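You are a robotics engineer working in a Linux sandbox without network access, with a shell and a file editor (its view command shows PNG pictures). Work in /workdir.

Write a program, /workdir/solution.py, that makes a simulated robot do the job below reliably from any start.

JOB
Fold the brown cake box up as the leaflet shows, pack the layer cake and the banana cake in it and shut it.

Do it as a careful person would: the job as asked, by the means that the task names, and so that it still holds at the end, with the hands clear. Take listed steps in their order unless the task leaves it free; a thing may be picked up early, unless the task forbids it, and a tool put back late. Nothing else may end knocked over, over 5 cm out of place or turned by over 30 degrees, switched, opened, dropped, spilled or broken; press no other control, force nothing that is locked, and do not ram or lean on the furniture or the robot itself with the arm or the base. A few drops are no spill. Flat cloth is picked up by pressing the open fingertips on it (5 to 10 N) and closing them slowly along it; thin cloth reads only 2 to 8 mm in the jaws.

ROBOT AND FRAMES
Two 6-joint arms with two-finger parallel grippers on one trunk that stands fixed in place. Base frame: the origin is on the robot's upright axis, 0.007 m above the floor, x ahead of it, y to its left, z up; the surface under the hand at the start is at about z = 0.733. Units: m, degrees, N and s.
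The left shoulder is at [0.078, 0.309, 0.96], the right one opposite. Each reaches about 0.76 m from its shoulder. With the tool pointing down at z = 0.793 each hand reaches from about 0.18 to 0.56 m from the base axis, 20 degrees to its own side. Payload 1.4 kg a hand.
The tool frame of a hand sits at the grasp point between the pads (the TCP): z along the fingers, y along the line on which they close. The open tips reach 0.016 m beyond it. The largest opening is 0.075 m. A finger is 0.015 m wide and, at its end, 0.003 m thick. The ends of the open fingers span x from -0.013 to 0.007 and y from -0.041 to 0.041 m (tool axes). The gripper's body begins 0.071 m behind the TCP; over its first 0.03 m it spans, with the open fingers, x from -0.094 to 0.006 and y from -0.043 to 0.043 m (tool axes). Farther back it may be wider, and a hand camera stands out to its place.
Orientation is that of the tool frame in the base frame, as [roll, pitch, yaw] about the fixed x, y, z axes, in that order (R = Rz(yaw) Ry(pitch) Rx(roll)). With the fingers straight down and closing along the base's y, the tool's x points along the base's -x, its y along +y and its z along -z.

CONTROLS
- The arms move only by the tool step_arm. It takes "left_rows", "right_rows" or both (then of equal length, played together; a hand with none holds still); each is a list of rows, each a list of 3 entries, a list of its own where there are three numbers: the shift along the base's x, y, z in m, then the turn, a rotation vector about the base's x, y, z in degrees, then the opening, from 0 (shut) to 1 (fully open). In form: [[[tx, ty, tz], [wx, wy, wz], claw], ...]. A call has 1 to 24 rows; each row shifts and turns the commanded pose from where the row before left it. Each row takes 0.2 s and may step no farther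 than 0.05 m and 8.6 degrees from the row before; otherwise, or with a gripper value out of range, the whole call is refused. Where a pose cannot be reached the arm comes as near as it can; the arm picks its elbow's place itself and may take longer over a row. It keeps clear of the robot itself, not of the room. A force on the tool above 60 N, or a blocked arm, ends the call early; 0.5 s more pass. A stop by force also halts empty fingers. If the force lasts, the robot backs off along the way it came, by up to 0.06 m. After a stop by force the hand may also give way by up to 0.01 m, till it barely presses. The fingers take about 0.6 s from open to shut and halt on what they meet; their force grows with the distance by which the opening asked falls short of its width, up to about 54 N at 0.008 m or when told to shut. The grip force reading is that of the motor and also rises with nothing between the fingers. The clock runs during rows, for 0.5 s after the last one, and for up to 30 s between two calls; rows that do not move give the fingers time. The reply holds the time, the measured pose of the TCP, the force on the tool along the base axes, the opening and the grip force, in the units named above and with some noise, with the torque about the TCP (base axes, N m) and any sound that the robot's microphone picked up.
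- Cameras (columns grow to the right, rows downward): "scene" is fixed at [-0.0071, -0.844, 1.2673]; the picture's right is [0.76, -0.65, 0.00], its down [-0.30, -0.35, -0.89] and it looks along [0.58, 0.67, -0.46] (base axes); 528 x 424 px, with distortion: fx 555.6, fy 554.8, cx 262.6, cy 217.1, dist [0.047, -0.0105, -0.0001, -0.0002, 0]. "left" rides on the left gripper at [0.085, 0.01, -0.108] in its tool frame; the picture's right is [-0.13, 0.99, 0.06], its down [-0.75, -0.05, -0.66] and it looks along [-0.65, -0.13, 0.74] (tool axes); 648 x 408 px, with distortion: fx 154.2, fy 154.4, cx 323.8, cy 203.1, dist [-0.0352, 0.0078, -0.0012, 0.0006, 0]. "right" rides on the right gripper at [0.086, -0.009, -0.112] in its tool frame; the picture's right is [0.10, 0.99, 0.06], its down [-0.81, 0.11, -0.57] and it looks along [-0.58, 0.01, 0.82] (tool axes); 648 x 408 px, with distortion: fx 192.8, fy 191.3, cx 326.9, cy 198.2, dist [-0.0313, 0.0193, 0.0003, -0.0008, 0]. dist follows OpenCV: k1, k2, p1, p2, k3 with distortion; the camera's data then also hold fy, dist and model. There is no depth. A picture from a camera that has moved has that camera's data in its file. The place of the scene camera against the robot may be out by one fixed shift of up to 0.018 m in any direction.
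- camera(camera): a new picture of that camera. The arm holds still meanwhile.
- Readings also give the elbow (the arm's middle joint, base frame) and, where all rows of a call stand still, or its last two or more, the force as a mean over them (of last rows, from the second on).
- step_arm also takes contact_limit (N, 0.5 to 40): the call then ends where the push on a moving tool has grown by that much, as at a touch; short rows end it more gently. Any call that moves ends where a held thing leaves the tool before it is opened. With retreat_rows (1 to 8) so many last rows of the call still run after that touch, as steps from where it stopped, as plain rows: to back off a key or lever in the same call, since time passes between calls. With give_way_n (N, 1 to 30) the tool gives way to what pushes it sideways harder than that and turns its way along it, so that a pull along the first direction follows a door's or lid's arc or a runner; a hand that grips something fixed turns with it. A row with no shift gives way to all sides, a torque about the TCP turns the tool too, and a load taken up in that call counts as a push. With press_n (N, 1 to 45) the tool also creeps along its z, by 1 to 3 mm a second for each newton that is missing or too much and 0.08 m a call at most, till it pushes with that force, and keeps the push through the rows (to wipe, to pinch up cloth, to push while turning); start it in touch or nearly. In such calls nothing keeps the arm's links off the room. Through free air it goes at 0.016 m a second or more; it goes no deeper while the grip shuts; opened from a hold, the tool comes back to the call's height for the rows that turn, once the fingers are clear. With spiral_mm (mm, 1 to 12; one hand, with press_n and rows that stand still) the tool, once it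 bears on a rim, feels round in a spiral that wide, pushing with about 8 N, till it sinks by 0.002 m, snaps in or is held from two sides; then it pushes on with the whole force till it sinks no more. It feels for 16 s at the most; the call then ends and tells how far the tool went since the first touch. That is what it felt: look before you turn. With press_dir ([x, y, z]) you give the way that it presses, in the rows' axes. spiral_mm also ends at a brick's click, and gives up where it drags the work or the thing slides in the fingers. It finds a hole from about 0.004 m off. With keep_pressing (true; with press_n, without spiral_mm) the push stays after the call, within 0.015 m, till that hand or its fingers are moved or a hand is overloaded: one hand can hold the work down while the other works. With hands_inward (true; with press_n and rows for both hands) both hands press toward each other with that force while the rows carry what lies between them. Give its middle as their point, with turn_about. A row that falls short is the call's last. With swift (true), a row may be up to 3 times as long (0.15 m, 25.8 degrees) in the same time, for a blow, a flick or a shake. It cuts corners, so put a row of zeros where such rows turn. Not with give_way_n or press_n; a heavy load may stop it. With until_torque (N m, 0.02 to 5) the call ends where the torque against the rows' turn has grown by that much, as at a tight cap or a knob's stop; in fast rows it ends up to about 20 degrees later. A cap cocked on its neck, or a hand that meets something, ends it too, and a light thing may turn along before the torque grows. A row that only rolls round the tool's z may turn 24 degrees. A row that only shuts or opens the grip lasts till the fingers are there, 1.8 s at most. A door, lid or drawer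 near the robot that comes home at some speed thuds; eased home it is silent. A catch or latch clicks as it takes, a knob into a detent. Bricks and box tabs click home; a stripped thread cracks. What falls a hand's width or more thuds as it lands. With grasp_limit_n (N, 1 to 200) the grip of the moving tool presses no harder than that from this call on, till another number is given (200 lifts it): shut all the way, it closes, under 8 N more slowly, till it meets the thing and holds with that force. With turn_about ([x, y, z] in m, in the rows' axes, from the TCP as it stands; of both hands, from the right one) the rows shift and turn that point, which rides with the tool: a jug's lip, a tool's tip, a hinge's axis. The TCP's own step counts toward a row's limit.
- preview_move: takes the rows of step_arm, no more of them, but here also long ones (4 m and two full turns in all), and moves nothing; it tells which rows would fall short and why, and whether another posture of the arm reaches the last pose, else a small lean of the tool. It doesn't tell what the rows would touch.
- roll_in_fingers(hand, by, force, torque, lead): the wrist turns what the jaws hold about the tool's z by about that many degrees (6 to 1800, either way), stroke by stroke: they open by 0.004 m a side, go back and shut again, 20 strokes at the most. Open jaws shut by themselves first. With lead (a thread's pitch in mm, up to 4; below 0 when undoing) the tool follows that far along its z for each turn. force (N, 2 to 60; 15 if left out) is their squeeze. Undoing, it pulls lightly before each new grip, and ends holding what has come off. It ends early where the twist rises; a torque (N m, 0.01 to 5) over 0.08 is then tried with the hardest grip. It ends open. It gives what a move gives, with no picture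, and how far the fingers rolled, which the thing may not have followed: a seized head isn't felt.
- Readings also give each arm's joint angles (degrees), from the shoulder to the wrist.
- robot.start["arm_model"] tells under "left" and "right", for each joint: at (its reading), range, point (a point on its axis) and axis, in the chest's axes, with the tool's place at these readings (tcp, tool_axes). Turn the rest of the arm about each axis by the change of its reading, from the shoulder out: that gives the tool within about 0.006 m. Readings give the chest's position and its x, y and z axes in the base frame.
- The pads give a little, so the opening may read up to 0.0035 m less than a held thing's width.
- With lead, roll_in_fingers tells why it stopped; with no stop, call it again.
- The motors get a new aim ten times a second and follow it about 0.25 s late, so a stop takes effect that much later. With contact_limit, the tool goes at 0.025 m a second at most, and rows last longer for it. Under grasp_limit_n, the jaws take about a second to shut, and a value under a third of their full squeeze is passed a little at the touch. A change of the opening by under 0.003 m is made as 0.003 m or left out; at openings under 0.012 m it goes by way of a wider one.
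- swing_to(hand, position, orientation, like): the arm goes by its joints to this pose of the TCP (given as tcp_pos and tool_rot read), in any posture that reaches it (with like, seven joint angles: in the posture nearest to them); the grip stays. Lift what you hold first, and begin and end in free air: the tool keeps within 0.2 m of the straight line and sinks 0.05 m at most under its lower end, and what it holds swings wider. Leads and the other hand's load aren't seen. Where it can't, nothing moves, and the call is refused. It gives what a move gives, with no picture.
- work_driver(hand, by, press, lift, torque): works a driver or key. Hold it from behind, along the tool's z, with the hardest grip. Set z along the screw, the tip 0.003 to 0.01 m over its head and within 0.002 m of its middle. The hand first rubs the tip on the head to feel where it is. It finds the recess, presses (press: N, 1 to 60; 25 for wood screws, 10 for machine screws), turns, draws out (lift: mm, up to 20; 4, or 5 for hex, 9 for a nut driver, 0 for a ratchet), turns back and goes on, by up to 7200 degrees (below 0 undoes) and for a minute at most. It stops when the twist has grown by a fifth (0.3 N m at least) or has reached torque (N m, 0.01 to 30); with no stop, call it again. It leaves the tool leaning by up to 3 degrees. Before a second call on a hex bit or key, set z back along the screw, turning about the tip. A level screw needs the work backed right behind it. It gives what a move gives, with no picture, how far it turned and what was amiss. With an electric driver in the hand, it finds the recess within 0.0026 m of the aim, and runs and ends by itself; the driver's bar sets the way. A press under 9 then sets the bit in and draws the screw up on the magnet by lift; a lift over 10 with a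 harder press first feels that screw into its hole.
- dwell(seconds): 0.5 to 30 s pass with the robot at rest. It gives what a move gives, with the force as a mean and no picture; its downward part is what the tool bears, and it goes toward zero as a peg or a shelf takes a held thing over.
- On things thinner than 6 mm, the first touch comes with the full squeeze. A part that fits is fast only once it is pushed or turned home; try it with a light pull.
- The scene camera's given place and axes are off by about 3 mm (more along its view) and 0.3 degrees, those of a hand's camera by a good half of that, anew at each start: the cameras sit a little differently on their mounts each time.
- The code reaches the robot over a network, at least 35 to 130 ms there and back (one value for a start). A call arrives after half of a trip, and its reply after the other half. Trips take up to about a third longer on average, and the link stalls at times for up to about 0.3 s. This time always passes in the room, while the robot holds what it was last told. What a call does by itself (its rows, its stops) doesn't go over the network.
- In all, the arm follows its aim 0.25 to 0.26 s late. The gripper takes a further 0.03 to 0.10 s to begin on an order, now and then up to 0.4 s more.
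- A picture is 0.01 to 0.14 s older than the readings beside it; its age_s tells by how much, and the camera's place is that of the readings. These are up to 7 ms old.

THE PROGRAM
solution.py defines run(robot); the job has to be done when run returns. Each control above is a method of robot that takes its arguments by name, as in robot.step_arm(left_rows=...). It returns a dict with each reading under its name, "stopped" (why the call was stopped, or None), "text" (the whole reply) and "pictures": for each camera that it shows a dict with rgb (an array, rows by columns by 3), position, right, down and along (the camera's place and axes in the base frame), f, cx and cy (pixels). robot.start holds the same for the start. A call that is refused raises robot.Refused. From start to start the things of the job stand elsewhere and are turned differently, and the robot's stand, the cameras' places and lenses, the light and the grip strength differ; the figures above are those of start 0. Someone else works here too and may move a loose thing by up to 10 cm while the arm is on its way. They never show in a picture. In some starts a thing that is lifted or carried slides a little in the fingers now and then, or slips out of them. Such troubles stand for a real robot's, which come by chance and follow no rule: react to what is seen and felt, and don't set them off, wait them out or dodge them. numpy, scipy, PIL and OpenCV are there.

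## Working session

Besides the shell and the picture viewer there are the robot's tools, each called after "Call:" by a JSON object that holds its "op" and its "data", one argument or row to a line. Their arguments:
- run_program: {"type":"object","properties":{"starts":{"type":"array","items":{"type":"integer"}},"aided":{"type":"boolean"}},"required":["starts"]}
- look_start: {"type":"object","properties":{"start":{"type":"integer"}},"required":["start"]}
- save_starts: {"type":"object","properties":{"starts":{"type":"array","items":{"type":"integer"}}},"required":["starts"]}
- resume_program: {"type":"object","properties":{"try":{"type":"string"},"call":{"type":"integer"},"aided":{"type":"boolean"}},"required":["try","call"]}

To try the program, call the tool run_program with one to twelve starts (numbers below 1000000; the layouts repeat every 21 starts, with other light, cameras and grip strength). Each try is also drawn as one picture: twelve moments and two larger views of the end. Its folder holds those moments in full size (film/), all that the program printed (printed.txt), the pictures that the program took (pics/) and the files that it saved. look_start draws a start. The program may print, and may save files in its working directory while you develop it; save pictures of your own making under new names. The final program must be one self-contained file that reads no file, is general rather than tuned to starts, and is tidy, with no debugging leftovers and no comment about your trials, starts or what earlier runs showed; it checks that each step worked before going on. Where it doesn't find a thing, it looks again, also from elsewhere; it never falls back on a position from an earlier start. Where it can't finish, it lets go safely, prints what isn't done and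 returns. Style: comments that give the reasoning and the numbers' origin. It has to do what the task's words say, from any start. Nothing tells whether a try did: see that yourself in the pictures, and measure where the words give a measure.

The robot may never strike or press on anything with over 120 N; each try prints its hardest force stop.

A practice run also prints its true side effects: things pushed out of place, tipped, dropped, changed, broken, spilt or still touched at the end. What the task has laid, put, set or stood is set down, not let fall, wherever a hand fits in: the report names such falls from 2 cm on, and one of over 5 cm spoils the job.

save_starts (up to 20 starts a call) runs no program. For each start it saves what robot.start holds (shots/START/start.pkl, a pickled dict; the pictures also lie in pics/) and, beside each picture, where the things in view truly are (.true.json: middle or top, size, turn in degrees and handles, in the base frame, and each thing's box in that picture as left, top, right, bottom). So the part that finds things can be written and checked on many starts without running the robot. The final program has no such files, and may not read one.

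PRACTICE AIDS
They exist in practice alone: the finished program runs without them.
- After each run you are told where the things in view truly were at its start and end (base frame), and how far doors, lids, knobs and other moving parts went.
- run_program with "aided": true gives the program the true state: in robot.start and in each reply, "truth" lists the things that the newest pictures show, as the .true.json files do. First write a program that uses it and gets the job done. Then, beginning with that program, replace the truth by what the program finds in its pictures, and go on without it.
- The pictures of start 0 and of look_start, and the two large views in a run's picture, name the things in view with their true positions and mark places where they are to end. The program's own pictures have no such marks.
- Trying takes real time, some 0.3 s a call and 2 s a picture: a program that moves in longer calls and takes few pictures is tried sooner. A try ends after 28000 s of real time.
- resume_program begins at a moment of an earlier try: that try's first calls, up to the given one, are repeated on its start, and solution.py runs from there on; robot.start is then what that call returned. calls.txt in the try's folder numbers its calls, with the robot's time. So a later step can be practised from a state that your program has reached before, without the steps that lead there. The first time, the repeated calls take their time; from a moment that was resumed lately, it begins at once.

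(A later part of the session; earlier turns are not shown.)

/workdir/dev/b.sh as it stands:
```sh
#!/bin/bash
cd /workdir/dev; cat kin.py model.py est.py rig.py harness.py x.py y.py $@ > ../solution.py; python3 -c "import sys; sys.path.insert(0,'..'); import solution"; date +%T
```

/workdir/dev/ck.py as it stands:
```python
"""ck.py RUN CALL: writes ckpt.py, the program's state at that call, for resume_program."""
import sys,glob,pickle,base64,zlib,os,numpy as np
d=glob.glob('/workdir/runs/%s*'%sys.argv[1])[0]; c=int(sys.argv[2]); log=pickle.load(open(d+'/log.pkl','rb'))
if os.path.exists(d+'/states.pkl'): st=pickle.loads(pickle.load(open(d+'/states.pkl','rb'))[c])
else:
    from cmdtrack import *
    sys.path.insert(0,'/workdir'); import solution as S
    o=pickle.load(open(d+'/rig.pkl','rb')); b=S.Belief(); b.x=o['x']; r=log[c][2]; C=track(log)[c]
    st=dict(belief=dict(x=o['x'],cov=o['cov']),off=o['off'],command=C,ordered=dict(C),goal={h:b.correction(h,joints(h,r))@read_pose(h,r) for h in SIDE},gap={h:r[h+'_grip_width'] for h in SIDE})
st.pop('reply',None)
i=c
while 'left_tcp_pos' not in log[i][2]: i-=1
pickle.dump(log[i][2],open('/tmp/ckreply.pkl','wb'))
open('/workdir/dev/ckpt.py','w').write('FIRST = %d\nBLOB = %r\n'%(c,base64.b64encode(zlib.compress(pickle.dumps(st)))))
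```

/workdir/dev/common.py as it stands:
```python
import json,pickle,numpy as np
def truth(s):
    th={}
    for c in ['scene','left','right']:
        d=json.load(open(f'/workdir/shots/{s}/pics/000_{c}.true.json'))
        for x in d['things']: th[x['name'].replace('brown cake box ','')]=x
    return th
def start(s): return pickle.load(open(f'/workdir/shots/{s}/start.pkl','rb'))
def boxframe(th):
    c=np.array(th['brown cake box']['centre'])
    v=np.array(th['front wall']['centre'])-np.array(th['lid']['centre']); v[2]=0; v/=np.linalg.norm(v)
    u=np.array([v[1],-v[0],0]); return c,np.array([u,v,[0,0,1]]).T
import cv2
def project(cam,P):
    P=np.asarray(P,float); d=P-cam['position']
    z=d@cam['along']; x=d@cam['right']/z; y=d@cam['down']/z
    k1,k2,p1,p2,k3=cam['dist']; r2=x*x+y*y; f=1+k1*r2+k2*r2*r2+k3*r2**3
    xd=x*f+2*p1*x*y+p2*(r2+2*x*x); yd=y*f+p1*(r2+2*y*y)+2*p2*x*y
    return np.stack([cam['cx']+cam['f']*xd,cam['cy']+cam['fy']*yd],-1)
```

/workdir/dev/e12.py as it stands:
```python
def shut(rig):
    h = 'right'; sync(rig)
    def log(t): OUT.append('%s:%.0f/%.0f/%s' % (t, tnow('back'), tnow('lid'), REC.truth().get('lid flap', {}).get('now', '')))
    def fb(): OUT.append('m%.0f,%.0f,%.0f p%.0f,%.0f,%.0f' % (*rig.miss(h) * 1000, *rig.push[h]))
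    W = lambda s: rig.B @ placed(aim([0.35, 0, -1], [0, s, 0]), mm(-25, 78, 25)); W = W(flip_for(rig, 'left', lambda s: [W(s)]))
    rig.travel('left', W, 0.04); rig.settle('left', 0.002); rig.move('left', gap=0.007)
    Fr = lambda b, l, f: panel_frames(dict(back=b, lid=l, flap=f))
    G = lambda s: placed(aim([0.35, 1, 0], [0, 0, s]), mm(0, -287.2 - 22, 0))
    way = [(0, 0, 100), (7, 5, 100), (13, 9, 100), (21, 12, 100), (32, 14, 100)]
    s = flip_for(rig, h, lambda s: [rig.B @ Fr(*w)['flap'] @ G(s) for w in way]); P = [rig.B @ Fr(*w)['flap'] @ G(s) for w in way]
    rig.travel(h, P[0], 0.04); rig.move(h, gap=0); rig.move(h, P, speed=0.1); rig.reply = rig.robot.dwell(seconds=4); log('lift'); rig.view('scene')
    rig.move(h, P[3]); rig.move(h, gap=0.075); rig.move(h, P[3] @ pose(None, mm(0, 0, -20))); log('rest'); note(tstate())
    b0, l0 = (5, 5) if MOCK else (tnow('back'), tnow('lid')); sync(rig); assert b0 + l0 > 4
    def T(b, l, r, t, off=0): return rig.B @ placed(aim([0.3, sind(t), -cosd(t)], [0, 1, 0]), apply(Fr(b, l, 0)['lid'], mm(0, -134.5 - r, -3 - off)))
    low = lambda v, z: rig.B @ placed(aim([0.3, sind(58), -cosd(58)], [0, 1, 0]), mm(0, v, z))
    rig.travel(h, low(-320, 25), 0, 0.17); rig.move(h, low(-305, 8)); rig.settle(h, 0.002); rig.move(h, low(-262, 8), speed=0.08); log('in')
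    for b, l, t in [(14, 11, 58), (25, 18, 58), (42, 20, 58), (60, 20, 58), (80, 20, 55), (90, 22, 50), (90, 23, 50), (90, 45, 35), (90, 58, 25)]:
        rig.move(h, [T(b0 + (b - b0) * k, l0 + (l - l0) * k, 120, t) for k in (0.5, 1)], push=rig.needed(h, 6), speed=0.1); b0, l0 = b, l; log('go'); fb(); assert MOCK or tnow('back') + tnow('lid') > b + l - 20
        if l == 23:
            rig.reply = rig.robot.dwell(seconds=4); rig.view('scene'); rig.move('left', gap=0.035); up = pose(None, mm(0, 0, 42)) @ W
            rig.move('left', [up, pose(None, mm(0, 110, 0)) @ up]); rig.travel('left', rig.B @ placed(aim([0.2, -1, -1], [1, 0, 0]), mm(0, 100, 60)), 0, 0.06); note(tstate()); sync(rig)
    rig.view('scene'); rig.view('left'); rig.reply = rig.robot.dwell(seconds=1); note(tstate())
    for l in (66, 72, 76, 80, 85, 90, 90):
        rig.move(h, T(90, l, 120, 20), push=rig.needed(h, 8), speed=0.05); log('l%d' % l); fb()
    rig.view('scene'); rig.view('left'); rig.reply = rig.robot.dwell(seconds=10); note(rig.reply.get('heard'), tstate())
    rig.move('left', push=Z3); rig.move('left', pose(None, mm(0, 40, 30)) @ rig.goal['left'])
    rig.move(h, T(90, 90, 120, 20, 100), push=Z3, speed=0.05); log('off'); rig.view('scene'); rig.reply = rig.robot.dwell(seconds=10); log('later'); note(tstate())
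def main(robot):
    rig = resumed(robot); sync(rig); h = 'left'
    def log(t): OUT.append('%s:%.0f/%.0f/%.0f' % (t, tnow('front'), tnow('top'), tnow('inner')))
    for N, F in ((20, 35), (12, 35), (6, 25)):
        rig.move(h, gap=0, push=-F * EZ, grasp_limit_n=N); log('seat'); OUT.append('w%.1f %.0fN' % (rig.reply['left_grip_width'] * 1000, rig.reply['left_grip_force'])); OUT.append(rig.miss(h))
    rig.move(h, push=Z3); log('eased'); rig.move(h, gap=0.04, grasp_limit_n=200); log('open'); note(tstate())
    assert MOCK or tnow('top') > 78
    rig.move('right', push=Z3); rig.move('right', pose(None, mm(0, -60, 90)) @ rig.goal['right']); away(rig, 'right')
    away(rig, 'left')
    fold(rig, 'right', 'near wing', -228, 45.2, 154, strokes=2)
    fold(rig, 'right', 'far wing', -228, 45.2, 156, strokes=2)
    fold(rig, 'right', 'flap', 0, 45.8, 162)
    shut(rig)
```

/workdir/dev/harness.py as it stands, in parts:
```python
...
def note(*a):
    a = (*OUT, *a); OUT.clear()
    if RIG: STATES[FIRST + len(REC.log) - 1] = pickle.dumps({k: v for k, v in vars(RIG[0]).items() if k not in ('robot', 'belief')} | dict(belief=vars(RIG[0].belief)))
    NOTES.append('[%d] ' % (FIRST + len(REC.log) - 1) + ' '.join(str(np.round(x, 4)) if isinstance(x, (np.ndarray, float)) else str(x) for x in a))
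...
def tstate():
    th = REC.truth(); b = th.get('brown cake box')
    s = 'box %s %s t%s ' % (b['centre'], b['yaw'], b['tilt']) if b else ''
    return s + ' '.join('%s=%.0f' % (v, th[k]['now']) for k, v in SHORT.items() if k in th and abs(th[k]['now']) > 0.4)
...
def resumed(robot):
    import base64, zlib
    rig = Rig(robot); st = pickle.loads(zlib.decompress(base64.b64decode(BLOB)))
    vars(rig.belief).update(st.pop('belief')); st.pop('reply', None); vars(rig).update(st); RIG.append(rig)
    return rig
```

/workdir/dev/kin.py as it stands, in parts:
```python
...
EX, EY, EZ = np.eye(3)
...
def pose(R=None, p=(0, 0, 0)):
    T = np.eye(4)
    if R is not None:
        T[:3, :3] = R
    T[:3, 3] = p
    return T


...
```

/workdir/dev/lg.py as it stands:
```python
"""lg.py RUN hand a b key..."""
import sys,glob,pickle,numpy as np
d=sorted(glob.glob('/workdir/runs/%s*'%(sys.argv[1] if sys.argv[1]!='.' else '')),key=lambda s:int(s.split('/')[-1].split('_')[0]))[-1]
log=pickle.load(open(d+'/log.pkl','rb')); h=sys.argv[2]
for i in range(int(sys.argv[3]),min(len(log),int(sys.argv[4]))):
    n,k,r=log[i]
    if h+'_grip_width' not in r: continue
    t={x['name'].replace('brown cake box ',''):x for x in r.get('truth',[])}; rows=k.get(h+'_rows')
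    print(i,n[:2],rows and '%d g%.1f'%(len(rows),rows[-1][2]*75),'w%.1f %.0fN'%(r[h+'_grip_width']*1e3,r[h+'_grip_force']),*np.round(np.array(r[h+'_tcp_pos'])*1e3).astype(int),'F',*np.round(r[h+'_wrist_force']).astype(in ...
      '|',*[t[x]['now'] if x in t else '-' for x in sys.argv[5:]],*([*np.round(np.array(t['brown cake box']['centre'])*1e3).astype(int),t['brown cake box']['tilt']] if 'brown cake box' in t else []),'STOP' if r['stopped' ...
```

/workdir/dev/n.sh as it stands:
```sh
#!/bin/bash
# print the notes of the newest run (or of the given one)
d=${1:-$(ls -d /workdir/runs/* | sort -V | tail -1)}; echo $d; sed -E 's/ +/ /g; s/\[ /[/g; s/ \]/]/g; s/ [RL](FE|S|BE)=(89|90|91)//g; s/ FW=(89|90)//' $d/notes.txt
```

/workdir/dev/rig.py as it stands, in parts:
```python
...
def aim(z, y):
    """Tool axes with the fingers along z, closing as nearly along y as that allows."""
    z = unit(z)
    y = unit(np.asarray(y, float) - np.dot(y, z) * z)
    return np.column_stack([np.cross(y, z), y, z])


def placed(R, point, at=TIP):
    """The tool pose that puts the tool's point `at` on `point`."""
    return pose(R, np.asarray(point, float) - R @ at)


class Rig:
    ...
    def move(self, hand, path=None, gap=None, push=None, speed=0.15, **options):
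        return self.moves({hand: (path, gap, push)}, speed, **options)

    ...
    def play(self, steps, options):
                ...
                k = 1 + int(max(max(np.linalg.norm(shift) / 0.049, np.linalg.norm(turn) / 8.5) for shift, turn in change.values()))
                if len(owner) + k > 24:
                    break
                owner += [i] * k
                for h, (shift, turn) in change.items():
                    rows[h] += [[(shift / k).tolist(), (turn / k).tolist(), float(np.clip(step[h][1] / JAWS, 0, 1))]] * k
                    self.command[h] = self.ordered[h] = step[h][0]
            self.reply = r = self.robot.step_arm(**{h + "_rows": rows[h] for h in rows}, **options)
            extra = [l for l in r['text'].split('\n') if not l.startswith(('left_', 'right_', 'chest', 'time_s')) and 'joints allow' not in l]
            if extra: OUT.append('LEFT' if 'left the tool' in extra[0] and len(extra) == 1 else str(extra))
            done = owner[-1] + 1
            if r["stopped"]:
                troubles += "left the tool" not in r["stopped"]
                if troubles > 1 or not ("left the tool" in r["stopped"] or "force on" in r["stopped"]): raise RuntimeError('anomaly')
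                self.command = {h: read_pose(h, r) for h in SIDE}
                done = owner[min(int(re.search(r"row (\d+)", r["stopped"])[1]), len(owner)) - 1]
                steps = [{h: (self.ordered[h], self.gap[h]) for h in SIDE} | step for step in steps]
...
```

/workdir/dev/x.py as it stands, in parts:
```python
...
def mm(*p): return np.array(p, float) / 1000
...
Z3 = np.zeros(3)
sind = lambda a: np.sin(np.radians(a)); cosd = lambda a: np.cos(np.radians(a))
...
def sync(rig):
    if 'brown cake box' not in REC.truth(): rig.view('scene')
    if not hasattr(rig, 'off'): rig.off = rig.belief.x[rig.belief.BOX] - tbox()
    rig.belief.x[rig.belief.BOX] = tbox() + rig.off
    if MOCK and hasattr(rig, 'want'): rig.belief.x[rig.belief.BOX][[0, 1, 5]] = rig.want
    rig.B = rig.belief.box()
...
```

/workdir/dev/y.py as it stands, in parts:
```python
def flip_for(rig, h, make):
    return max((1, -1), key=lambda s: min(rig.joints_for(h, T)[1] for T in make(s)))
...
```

```bash
cd /workdir/dev; ./n.sh
```

```text
/workdir/runs/034_start5
[254] ['heard: click, click'] seat:90/80/100 w9.0 23N [-0.0034 -0.0022 -0.0053] ['stops so far: 1, the hardest at 60 N', 'stopped in row 1 (left hand): the force on the tool passed its limit at 60 N (the readings are from after the stop); the commanded pose is now the measured one'] ['stops so far: 1, the hardest at 60 N'] seat:90/82/99 w9.2 12N [-0.0027 -0.0021 0.0047] ['stops so far: 1, the hardest at 60 N'] seat:90/82/99 w9.4 6N [-0.0013 -0.0028 0.0063] ['stops so far: 1, the hardest at 60 N'] eased:90/82/99 ['stops so far: 1, the hardest at 60 N'] open:90/82/99 box [0.412, -0.031, 0.746] -180.0 t0 WT=82 IW=99
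[296] ['stops so far: 1, the hardest at 60 N'] ['stops so far: 1, the hardest at 60 N'] ['stops so far: 1, the hardest at 60 N'] ['stops so far: 1, the hardest at 60 N'] ['stops so far: 1, the hardest at 60 N'] ['stops so far: 1, the hardest at 60 N'] ['stops so far: 1, the hardest at 60 N'] ['stops so far: 1, the hardest at 60 N'] ['stops so far: 1, the hardest at 60 N'] ['stops so far: 1, the hardest at 60 N'] ['stops so far: 1, the hardest at 60 N'] ['stops so far: 1, the hardest at 60 N'] ['stops so far: 1, the hardest at 60 N'] rock:41(w58,10N) ['stops so far: 1, the hardest at 60 N'] free:16(w73,0N) ['stops so far: 1, the hardest at 60 N'] ['stops so far: 1, the hardest at 60 N'] ['stops so far: 1, the hardest at 60 N'] ['stops so far: 1, the hardest at 60 N'] ['stops so far: 1, the hardest at 60 N'] rock:56(w52,9N) ['stops so far: 1, the hardest at 60 N'] free:24(w75,0N) ['stops so far: 1, the hardest at 60 N'] ['stops so far: 1, the hardest at 60 N'] ['stops so far: 1, the hardest at 60 N', 'stopped in row 12 (right hand): the held thing left the tool; the commanded pose is now the measured one'] ['stops so far: 1, the hardest at 60 N'] fork:82(w4,8N) ['stops so far: 1, the hardest at 60 N'] shut:82(w4,7N) z31 ['stops so far: 1, the hardest at 60 N'] over:108(w4,7N) ['stops so far: 1, the hardest at 60 N'] ['stops so far: 1, the hardest at 60 N'] rest:60(w40,0N) ['stops so far: 1, the hardest at 60 N'] ['stops so far: 1, the hardest at 60 N'] ['stops so far: 1, the hardest at 60 N'] ['stops so far: 1, the hardest at 60 N'] ['stops so far: 1, the hardest at 60 N'] ['stops so far: 1, the hardest at 60 N'] ['stops so far: 1, the hardest at 60 N'] up:81(w47,1N) ['stops so far: 1, the hardest at 60 N'] fold:148(w26,0N) ['stops so far: 1, the hardest at 60 N'] held:152(w26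,0N) ['stops so far: 1, the hardest at 60 N'] ['stops so far: 1, the hardest at 60 N'] rest:90(w60,0N) near wing box [0.412, 0.008, 0.746] -178.0 t0 WT=82 IW=98 RW=90 LW=1 FL=1
[334] ['stops so far: 1, the hardest at 60 N'] ['stops so far: 1, the hardest at 60 N'] ['stops so far: 1, the hardest at 60 N'] ['stops so far: 1, the hardest at 60 N'] ['stops so far: 1, the hardest at 60 N'] ['stops so far: 1, the hardest at 60 N'] ['stops so far: 1, the hardest at 60 N'] ['stops so far: 1, the hardest at 60 N'] ['stops so far: 1, the hardest at 60 N'] rock:43(w59,10N) ['stops so far: 1, the hardest at 60 N'] free:17(w75,0N) ['stops so far: 1, the hardest at 60 N'] ['stops so far: 1, the hardest at 60 N'] ['stops so far: 1, the hardest at 60 N'] ['stops so far: 1, the hardest at 60 N'] ['stops so far: 1, the hardest at 60 N'] rock:58(w52,7N) ['stops so far: 1, the hardest at 60 N'] free:27(w75,0N) ['stops so far: 1, the hardest at 60 N'] ['stops so far: 1, the hardest at 60 N'] ['stops so far: 1, the hardest at 60 N', 'stopped in row 12 (right hand): the held thing left the tool; the commanded pose is now the measured one'] ['stops so far: 1, the hardest at 60 N'] fork:85(w4,5N) ['stops so far: 1, the hardest at 60 N'] shut:89(w2,52N) z24 ['stops so far: 1, the hardest at 60 N'] over:117(w2,52N) ['stops so far: 1, the hardest at 60 N'] ['stops so far: 1, the hardest at 60 N'] rest:66(w40,0N) ['stops so far: 1, the hardest at 60 N'] ['stops so far: 1, the hardest at 60 N'] ['stops so far: 1, the hardest at 60 N'] ['stops so far: 1, the hardest at 60 N'] ['stops so far: 1, the hardest at 60 N'] ['stops so far: 1, the hardest at 60 N'] ['stops so far: 1, the hardest at 60 N'] up:86(w47,0N) ['stops so far: 1, the hardest at 60 N'] fold:154(w26,0N) ['stops so far: 1, the hardest at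 60 N'] held:156(w26,0N) ['stops so far: 1, the hardest at 60 N'] ['stops so far: 1, the hardest at 60 N'] rest:93(w60,0N) far wing box [0.414, 0.009, 0.746] -179.0 t0 WT=82 IW=98 RW=90 LW=93 FL=1
[367] ['stops so far: 1, the hardest at 60 N'] ['stops so far: 1, the hardest at 60 N'] ['stops so far: 1, the hardest at 60 N'] ['stops so far: 1, the hardest at 60 N'] ['stops so far: 1, the hardest at 60 N'] ['stops so far: 1, the hardest at 60 N'] ['stops so far: 1, the hardest at 60 N'] ['stops so far: 1, the hardest at 60 N'] rock:42(w58,10N) ['stops so far: 1, the hardest at 60 N'] free:17(w74,0N) ['stops so far: 1, the hardest at 60 N'] ['stops so far: 1, the hardest at 60 N'] ['stops so far: 1, the hardest at 60 N'] ['stops so far: 1, the hardest at 60 N'] rock:58(w57,8N) ['stops so far: 1, the hardest at 60 N'] free:26(w75,0N) ['stops so far: 1, the hardest at 60 N'] ['stops so far: 1, the hardest at 60 N'] ['stops so far: 1, the hardest at 60 N', 'stopped in row 12 (right hand): the held thing left the tool; the commanded pose is now the measured one'] ['stops so far: 1, the hardest at 60 N'] fork:88(w2,52N) ['stops so far: 1, the hardest at 60 N'] shut:88(w2,52N) z28 ['stops so far: 1, the hardest at 60 N'] over:116(w2,52N) ['stops so far: 1, the hardest at 60 N'] ['stops so far: 1, the hardest at 60 N'] rest:65(w40,0N) ['stops so far: 1, the hardest at 60 N'] ['stops so far: 1, the hardest at 60 N'] ['stops so far: 1, the hardest at 60 N'] ['stops so far: 1, the hardest at 60 N'] up:85(w47,0N) ['stops so far: 1, the hardest at 60 N'] fold:160(w23,0N) ['stops so far: 1, the hardest at 60 N'] held:162(w23,0N) ['stops so far: 1, the hardest at 60 N'] ['stops so far: 1, the hardest at 60 N'] rest:97(w60,0N) flap box [0.417, 0.017, 0.746] -179.0 t0 WT=82 IW=98 RW=90 LW=93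 FL=97
[382] ['stops so far: 1, the hardest at 60 N'] ['stops so far: 1, the hardest at 60 N'] ['stops so far: 1, the hardest at 60 N'] ['stops so far: 1, the hardest at 60 N'] ['stops so far: 1, the hardest at 60 N'] ['stops so far: 1, the hardest at 60 N'] ['stops so far: 1, the hardest at 60 N'] lift:30/14/102.4 ['stops so far: 1, the hardest at 60 N'] ['stops so far: 1, the hardest at 60 N'] ['stops so far: 1, the hardest at 60 N'] rest:7/-3/96.9 box [0.417, 0.016, 0.746] -179.0 t0 WT=82 IW=99 BW=7 LID=-3 RW=90 LW=93 FL=97
[402] ['stops so far: 1, the hardest at 60 N'] ['stops so far: 1, the hardest at 60 N'] ['stops so far: 1, the hardest at 60 N'] ['stops so far: 1, the hardest at 60 N'] ['stops so far: 1, the hardest at 60 N'] in:-99/-3/96.8 ['stops so far: 1, the hardest at 60 N'] go:20/6/96.8 m-6,3,-0 p-0,3,-0 ['stops so far: 1, the hardest at 60 N'] go:31/11/96.8 m2,-3,-1 p-1,3,-0 ['stops so far: 1, the hardest at 60 N'] go:46/12/96.8 m4,-3,-0 p-1,2,-0 ['stops so far: 1, the hardest at 60 N'] go:62/12/96.8 m5,-2,1 p-0,2,-0 ['stops so far: 1, the hardest at 60 N'] go:83/10/96.8 m2,-1,-5 p0,2,-0 ['stops so far: 1, the hardest at 60 N'] go:90/15/96.8 m-0,1,-2 p1,2,-1 ['stops so far: 1, the hardest at 60 N'] go:90/17/96.8 m-0,1,-2 p1,3,-2 ['stops so far: 1, the hardest at 60 N'] ['stops so far: 1, the hardest at 60 N'] ['stops so far: 1, the hardest at 60 N'] box [0.422, 0.154, 0.746] -173.0 t0 WT=81 IW=98 BW=57 LID=6 RW=90 FL=97
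[403] ['stops so far: 1, the hardest at 60 N'] go:73/9/78.6 m-24,35,-3 p1,3,-2 EXC AssertionError() shut:709 < main:731
```

```bash
cd /workdir/dev; python3 - <<'E'
s=open('rig.py').read()
s=s.replace("'chest', 'time_s')","'chest', 'time_s', 'stops so')")
open('rig.py','w').write(s)
s=open('e12.py').read().split('def main')[0]
s=s.replace("mm(0, 0, 42)) @ W","mm(0, 0, 60)) @ W").replace("rig.move('left', [up, pose(None, mm(0, 110, 0)) @ up])","rig.move('left', up, speed=0.08); rig.move('left', pose(None, mm(0, 110, 0)) @ up)")
open('e13.py','w').write(s+"def main(robot):\n    rig = resumed(robot); shut(rig)\n")
E
python3 lg.py 034 left 254 262;  python3 lg.py 034 left 398 403; python3 ck.py 034 367; ./b.sh ckpt.py e13.py; python3 mock.py 5
```

```text
254 st 1 g40.0 w40.1 0N 403 56 764 F 1 1 11 | 412 -31 746 0 
255 st None w39.9 0N 403 56 764 F 1 1 14 | 412 -31 746 0 
256 st None w40.1 0N 403 56 764 F 1 2 11 | 412 -31 746 0 
257 st None w40.1 0N 403 56 764 F 1 1 11 | 412 -31 746 0 
258 st None w40.1 0N 403 56 764 F 0 2 13 | 412 -31 746 0 
259 st 1 g40.0 w40.1 0N 403 56 764 F 1 2 12 | 412 -31 746 0 
260 st 11 g40.0 w40.3 0N 334 336 867 F 1 1 0 | 410 3 746 0 
261 st None w40.3 0N 334 336 867 F 1 0 0 | 410 3 746 0 
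398 dw None w9.4 19N 382 98 790 F 2 2 -1 | 419 28 746 0 
400 st 1 g35.0 w35.4 0N 382 96 790 F 1 0 1 | 418 34 751 4 
401 st 6 g35.0 w35.4 0N 384 200 836 F 3 -2 -1 | 422 154 746 0 
402 st 17 g0.0 w0.0 39N 411 125 834 F 1 0 0 | 422 154 746 0 
10:56:19
mock done 49
```

Call:
{"op": "resume_program", "data": {
  "try": "034_start5",
  "call": 367,
  "aided": true
}}

```text
start 5: the program ran to its end; ended at 742 s after 31 calls; force stops 1, the hardest at 60 N; side effects: order box lid is still touched; order box flap is still touched; picture: runs/035_start5/film.png
truly, at the start (base frame, m): brown cake box middle [0.488, -0.129, 0.746], turned 174.0 degrees; layer cake middle [0.45, 0.303, 0.759], turned 161.0 degrees; brown cake box inside top [0.487, -0.131, 0.747], turned 174.0 degrees; banana cake middle [0.654, 0.12, 0.759], turned 58.0 degrees; brown cake box right side middle [0.37, -0.117, 0.746], turned to 0.0 degrees (shut 90.0, open 0.0); brown cake box right back ear middle [0.36, -0.225, 0.746], turned to 0.0 degrees (shut 90.0, open 0.0); brown cake box right front ear middle [0.381, -0.01, 0.746], turned to -0.0 degrees (shut 90.0, open 0.0); brown cake box right lid wing middle [0.36, -0.332, 0.746], turned to 0.0 degrees (shut 90.0, open 0.0); brown cake box back wall middle [0.477, -0.237, 0.746], turned to -0.0 degrees (shut 90.0, open 0.0); brown cake box front wall middle [0.498, -0.021, 0.746], turned to -0.0 degrees (shut 90.0, open 0.0); brown cake box lid middle [0.467, -0.339, 0.746], turned to 0.0 degrees (shut 90.0, open 0.0); brown cake box wall top middle [0.501, 0.008, 0.746], turned to -0.0 degrees (shut 90.0, open 0.0); brown cake box inner wall middle [0.504, 0.038, 0.746], turned to -0.0 degrees (shut 90.0,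 open 0.0); brown cake box left side middle [0.605, -0.141, 0.746], turned to 0.0 degrees (shut 90.0, open 0.0); brown cake box left back ear middle [0.594, -0.248, 0.746], turned to 0.0 degrees (shut 90.0, open 0.0); brown cake box lid flap middle [0.457, -0.437, 0.746], turned to 0.0 degrees (shut 90.0, open 0.0)
truly, at the end (base frame, m): brown cake box middle [0.421, 0.224, 0.746], turned -169.0 degrees; layer cake middle [0.459, 0.339, 0.759], turned -169.0 degrees; brown cake box inside top [0.422, 0.223, 0.747], turned -169.0 degrees; banana cake middle [0.654, 0.12, 0.759], turned 58.0 degrees; brown cake box lid middle [0.442, 0.119, 0.872], turned to 10.2 degrees (shut 90.0, open 0.0); brown cake box back wall middle [0.438, 0.136, 0.771], turned to 72.5 degrees (shut 90.0, open 0.0); brown cake box lid flap middle [0.44, 0.13, 0.956], turned to 76.6 degrees (shut 90.0, open 0.0); brown cake box right back ear middle [0.375, 0.136, 0.773], turned to 89.8 degrees (shut 90.0, open 0.0); brown cake box right lid wing middle [0.353, 0.122, 0.878], turned to 89.8 degrees (shut 90.0, open 0.0); brown cake box left back ear middle [0.497, 0.159, 0.772], turned to 89.7 degrees (shut 90.0, open 0.0); brown cake box right side middle [0.331, 0.207, 0.772], turned to 89.3 degrees (shut 90.0, open 0.0); brown cake box left side middle [0.511, 0.242, 0.772], turned to 89.8 degrees (shut 90.0, open 0.0); brown cake box wall top middle [0.406, 0.301, 0.799], turned to 81.2 degrees (shut 90.0, open 0.0); brown cake box inner wall middle [0.407, 0.298, 0.774], turned to 97.9 degrees (shut 90.0, open 0.0); brown cake box front wall middle [0.406, 0.305, 0.772], turned to 89.5 degrees (shut 90.0, open 0.0); brown cake box right front ear middle [0.345, 0.289, 0.773], turned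 to 89.6 degrees (shut 90.0, open 0.0)
truly, parts that move: brown cake box right side turns from 90 (shut) to 0 (open) degrees: 0 at the start, 0 to 89.3 on the way, 89.3 at the end; brown cake box right back ear turns from 90 (shut) to 0 (open) degrees: 0 at the start, 0 to 90.5 on the way, 89.8 at the end; brown cake box right front ear turns from 90 (shut) to 0 (open) degrees: -0 at the start, -0 to 90 on the way, 89.6 at the end; brown cake box right lid wing turns from 90 (shut) to 0 (open) degrees: 0 at the start, 0 to 151.5 on the way, 89.8 at the end; brown cake box back wall turns from 90 (shut) to 0 (open) degrees: -0 at the start, -0.3 to 90.5 on the way, 72.5 at the end; brown cake box front wall turns from 90 (shut) to 0 (open) degrees: -0 at the start, -0 to 90.5 on the way, 89.5 at the end; brown cake box lid turns from 90 (shut) to 0 (open) degrees: 0 at the start, -2.8 to 17 on the way, 10.2 at the end; brown cake box wall top turns from 90 (shut) to 0 (open) degrees: -0 at the start, -0 to 81.8 on the way, 81.2 at the end
[398] go:72/10/76.6 m-19,36,-2 p-0,1,0 EXC AssertionError() shut:709 < main:720
```

```bash
cd /workdir/dev; ./n.sh
```

```text
/workdir/runs/035_start5
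[379] lift:29/14/102.9 rest:7/-3/96.9 box [0.417, 0.016, 0.746] -180.0 t0 WT=82 IW=99 BW=7 LID=-3 RW=90 LW=93 FL=97
[397] in:7/-3/96.9 go:19/6/96.8 m-6,4,4 p-0,2,0 go:31/11/96.8 m-0,-4,-1 p-1,2,1 go:46/12/96.8 m3,-3,0 p-1,1,1 go:63/12/96.8 m4,-2,1 p-1,1,2 go:83/10/96.8 m1,-1,-4 p-1,0,2 go:90/16/96.8 m-1,1,-2 p-1,0,1 go:90/17/96.8 m-1,0,-3 p-0,1,1 box [0.415, 0.152, 0.746] -170.0 t0 WT=81 IW=98 BW=58 LID=6 RW=90 FL=97
[398] go:72/10/76.6 m-19,36,-2 p-0,1,0 EXC AssertionError() shut:709 < main:720
```

```bash
cd /workdir/dev; python3 lg.py 035 left 390 398 'back wall' lid; python3 pic.py . 390s f11
```

```text
390 st None w9.4 14N 382 98 791 F 2 1 0 | 90.5 15.5 419 27 746 0 
391 st None w9.4 14N 382 98 791 F 1 0 0 | 90.5 16.7 419 27 746 0 
392 dw None w9.4 14N 382 98 791 F 2 2 0 | 90.5 16.7 419 27 746 0 
394 st 1 g35.0 w35.4 0N 382 96 790 F 1 -1 0 | 89.6 10.6 418 34 751 4 
395 st 4 g35.0 w35.5 0N 376 99 845 F 3 -1 -4 | 90.5 17.0 390 42 784 23 
396 st 4 g35.0 w35.4 0N 386 201 854 F 4 -2 0 | 58.4 6.4 415 151 746 0 
397 st 17 g0.0 w0.0 40N 412 126 834 F 1 0 1 | 58.3 6.4 415 152 746 0 
```

View /tmp/a.png

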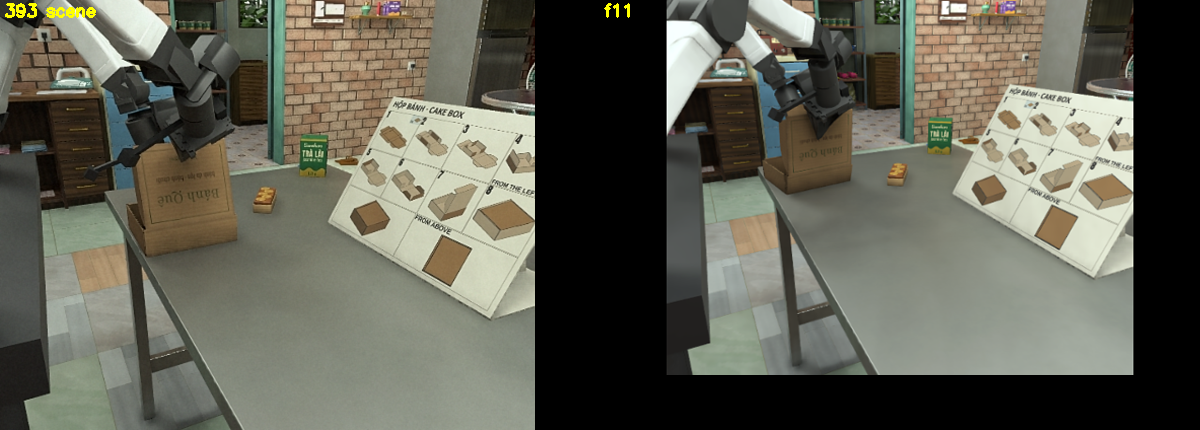

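```bash
cd /workdir/dev; python3 - <<'E'
s=open('e13.py').read()
s=s.replace("placed(aim([0.35, 0, -1], [0, s, 0]), mm(-25, 78, 25)); W = W(flip_for(rig, 'left', lambda s: [W(s)]))","placed(aim([0, -sind(50), -cosd(50)], [s, 0, 0]), mm(-91.4, 38, 36)); W = W(1); assert W[1, 0] > 0")
s=s.replace("rig.move('left', gap=0.007)","rig.move('left', gap=0); rig.move('left', push=-10 * EZ)")
s=s.replace("(90, 22, 50), (90, 23, 50), (90, 45, 35), (90, 58, 25)]","(90, 25, 50), (90, 40, 40), (90, 52, 30), (90, 60, 25)]").replace("if l == 23:","if l == 52:")
a=s.index("rig.move('left', gap=0.035)"); b=s.index("note(tstate()); sync(rig)",a)
s=s[:a]+"rig.move('left', push=Z3); rig.move('left', gap=0.022); rig.move('left', W @ pose(None, mm(0, 0, -110)), speed=0.08); "+s[b:]
s=s.replace("(13, 9, 100), (21, 12, 100), (32, 14, 100)","(12, 10, 100), (18, 17, 100), (25, 21, 100)")
open('e13.py','w').write(s)
E
./b.sh ckpt.py e13.py; python3 mock.py 5
```

```text
11:03:17
mock done 49
```

Call:
{"op": "resume_program", "data": {
  "try": "034_start5",
  "call": 367,
  "aided": true
}}

```text
start 5: the program ran to its end; ended at 735 s after 28 calls; force stops 0; side effects: order box lid is still touched; order box right side is still touched; order box flap is still touched; picture: runs/036_start5/film.png
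truly, at the start (base frame, m): brown cake box middle [0.488, -0.129, 0.746], turned 174.0 degrees; layer cake middle [0.45, 0.303, 0.759], turned 161.0 degrees; brown cake box inside top [0.487, -0.131, 0.747], turned 174.0 degrees; banana cake middle [0.654, 0.12, 0.759], turned 58.0 degrees; brown cake box right side middle [0.37, -0.117, 0.746], turned to 0.0 degrees (shut 90.0, open 0.0); brown cake box right back ear middle [0.36, -0.225, 0.746], turned to 0.0 degrees (shut 90.0, open 0.0); brown cake box right front ear middle [0.381, -0.01, 0.746], turned to -0.0 degrees (shut 90.0, open 0.0); brown cake box right lid wing middle [0.36, -0.332, 0.746], turned to 0.0 degrees (shut 90.0, open 0.0); brown cake box back wall middle [0.477, -0.237, 0.746], turned to -0.0 degrees (shut 90.0, open 0.0); brown cake box front wall middle [0.498, -0.021, 0.746], turned to -0.0 degrees (shut 90.0, open 0.0); brown cake box lid middle [0.467, -0.339, 0.746], turned to 0.0 degrees (shut 90.0, open 0.0); brown cake box wall top middle [0.501, 0.008, 0.746], turned to -0.0 degrees (shut 90.0, open 0.0); brown cake box inner wall middle [0.504, 0.038, 0.746], turned to -0.0 degrees (shut 90.0, open 0.0); brown cake box left side middle [0.605, -0.141, 0.746], turned to 0.0 degrees (shut 90.0, open 0.0); brown cake box left back ear middle [0.594, -0.248, 0.746], turned to 0.0 degrees (shut 90.0, open 0.0); brown cake box lid flap middle [0.457, -0.437, 0.746], turned to 0.0 degrees (shut 90.0, open 0.0)
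truly, at the end (base frame, m): brown cake box middle [0.42, 0.035, 0.746], turned -175.0 degrees; layer cake middle [0.451, 0.302, 0.759], turned 162.0 degrees; banana cake middle [0.654, 0.12, 0.759], turned 58.0 degrees; brown cake box lid flap middle [0.418, 0.051, 0.916], turned to 97.2 degrees (shut 90.0, open 0.0); brown cake box lid middle [0.423, -0.006, 0.864], turned to 30.8 degrees (shut 90.0, open 0.0); brown cake box right side middle [0.329, 0.027, 0.772], turned to 91.5 degrees (shut 90.0, open 0.0); brown cake box wall top middle [0.413, 0.114, 0.799], turned to 82.1 degrees (shut 90.0, open 0.0); brown cake box inner wall middle [0.413, 0.11, 0.774], turned to 97.0 degrees (shut 90.0, open 0.0); brown cake box right lid wing middle [0.335, 0.006, 0.856], turned to 89.9 degrees (shut 90.0, open 0.0); brown cake box front wall middle [0.413, 0.117, 0.772], turned to 89.5 degrees (shut 90.0, open 0.0); brown cake box left lid wing middle [0.507, 0.021, 0.856], turned to 93.0 degrees (shut 90.0, open 0.0); brown cake box right back ear middle [0.365, -0.048, 0.771], turned to 90.0 degrees (shut 90.0, open 0.0); brown cake box back wall middle [0.427, -0.046, 0.772], turned to 90.5 degrees (shut 90.0, open 0.0); brown cake box left back ear middle [0.489, -0.037, 0.772], turned to 90.0 degrees (shut 90.0, open 0.0); brown cake box left side middle [0.511, 0.044, 0.772], turned to 89.8 degrees (shut 90.0, open 0.0)
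truly, parts that move: brown cake box right side turns from 90 (shut) to 0 (open) degrees: 0 at the start, 0 to 91.5 on the way, 91.5 at the end; brown cake box right back ear turns from 90 (shut) to 0 (open) degrees: 0 at the start, 0 to 90 on the way, 90 at the end; brown cake box right front ear turns from 90 (shut) to 0 (open) degrees: -0 at the start, -0 to -0 on the way, -0 at the end; brown cake box right lid wing turns from 90 (shut) to 0 (open) degrees: 0 at the start, 0 to 89.9 on the way, 89.9 at the end; brown cake box back wall turns from 90 (shut) to 0 (open) degrees: -0 at the start, -0.1 to 90.5 on the way, 90.5 at the end; brown cake box front wall turns from 90 (shut) to 0 (open) degrees: -0 at the start, -0 to 89.5 on the way, 89.5 at the end; brown cake box lid turns from 90 (shut) to 0 (open) degrees: 0 at the start, -3.7 to 30.9 on the way, 30.8 at the end; brown cake box wall top turns from 90 (shut) to 0 (open) degrees: -0 at the start, -0 to 82.1 on the way, 82.1 at the end
[395] in:7/-4/96.9 go:21/7/96.8 m-6,1,-0 p-0,3,-0 go:33/11/96.8 m4,-6,-2 p-1,3,0 go:47/11/96.8 m6,-3,2 p-1,1,-0 go:65/11/96.8 m5,-2,0 p-1,1,0 go:85/10/96.8 m2,-1,-5 p0,1,0 go:90/20/96.8 m-0,1,-3 p0,1,-1 go:90/31/96.9 m-3,6,-10 p1,2,-1 go:90/31/97.2 m-9,16,-28 p2,4,-4 EXC AssertionError() shut:709 < main:719
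```

```bash
cd /workdir/dev; ./n.sh
```

```text
/workdir/runs/036_start5
[382] lift:30/13/103.2 rest:7/-3/96.9 box [0.414, 0.02, 0.746] -179.0 t0 WT=82 IW=97 BW=7 LID=-3 RW=90 LW=93 FL=97
[395] in:7/-4/96.9 go:21/7/96.8 m-6,1,-0 p-0,3,-0 go:33/11/96.8 m4,-6,-2 p-1,3,0 go:47/11/96.8 m6,-3,2 p-1,1,-0 go:65/11/96.8 m5,-2,0 p-1,1,0 go:85/10/96.8 m2,-1,-5 p0,1,0 go:90/20/96.8 m-0,1,-3 p0,1,-1 go:90/31/96.9 m-3,6,-10 p1,2,-1 go:90/31/97.2 m-9,16,-28 p2,4,-4 EXC AssertionError() shut:709 < main:719
```

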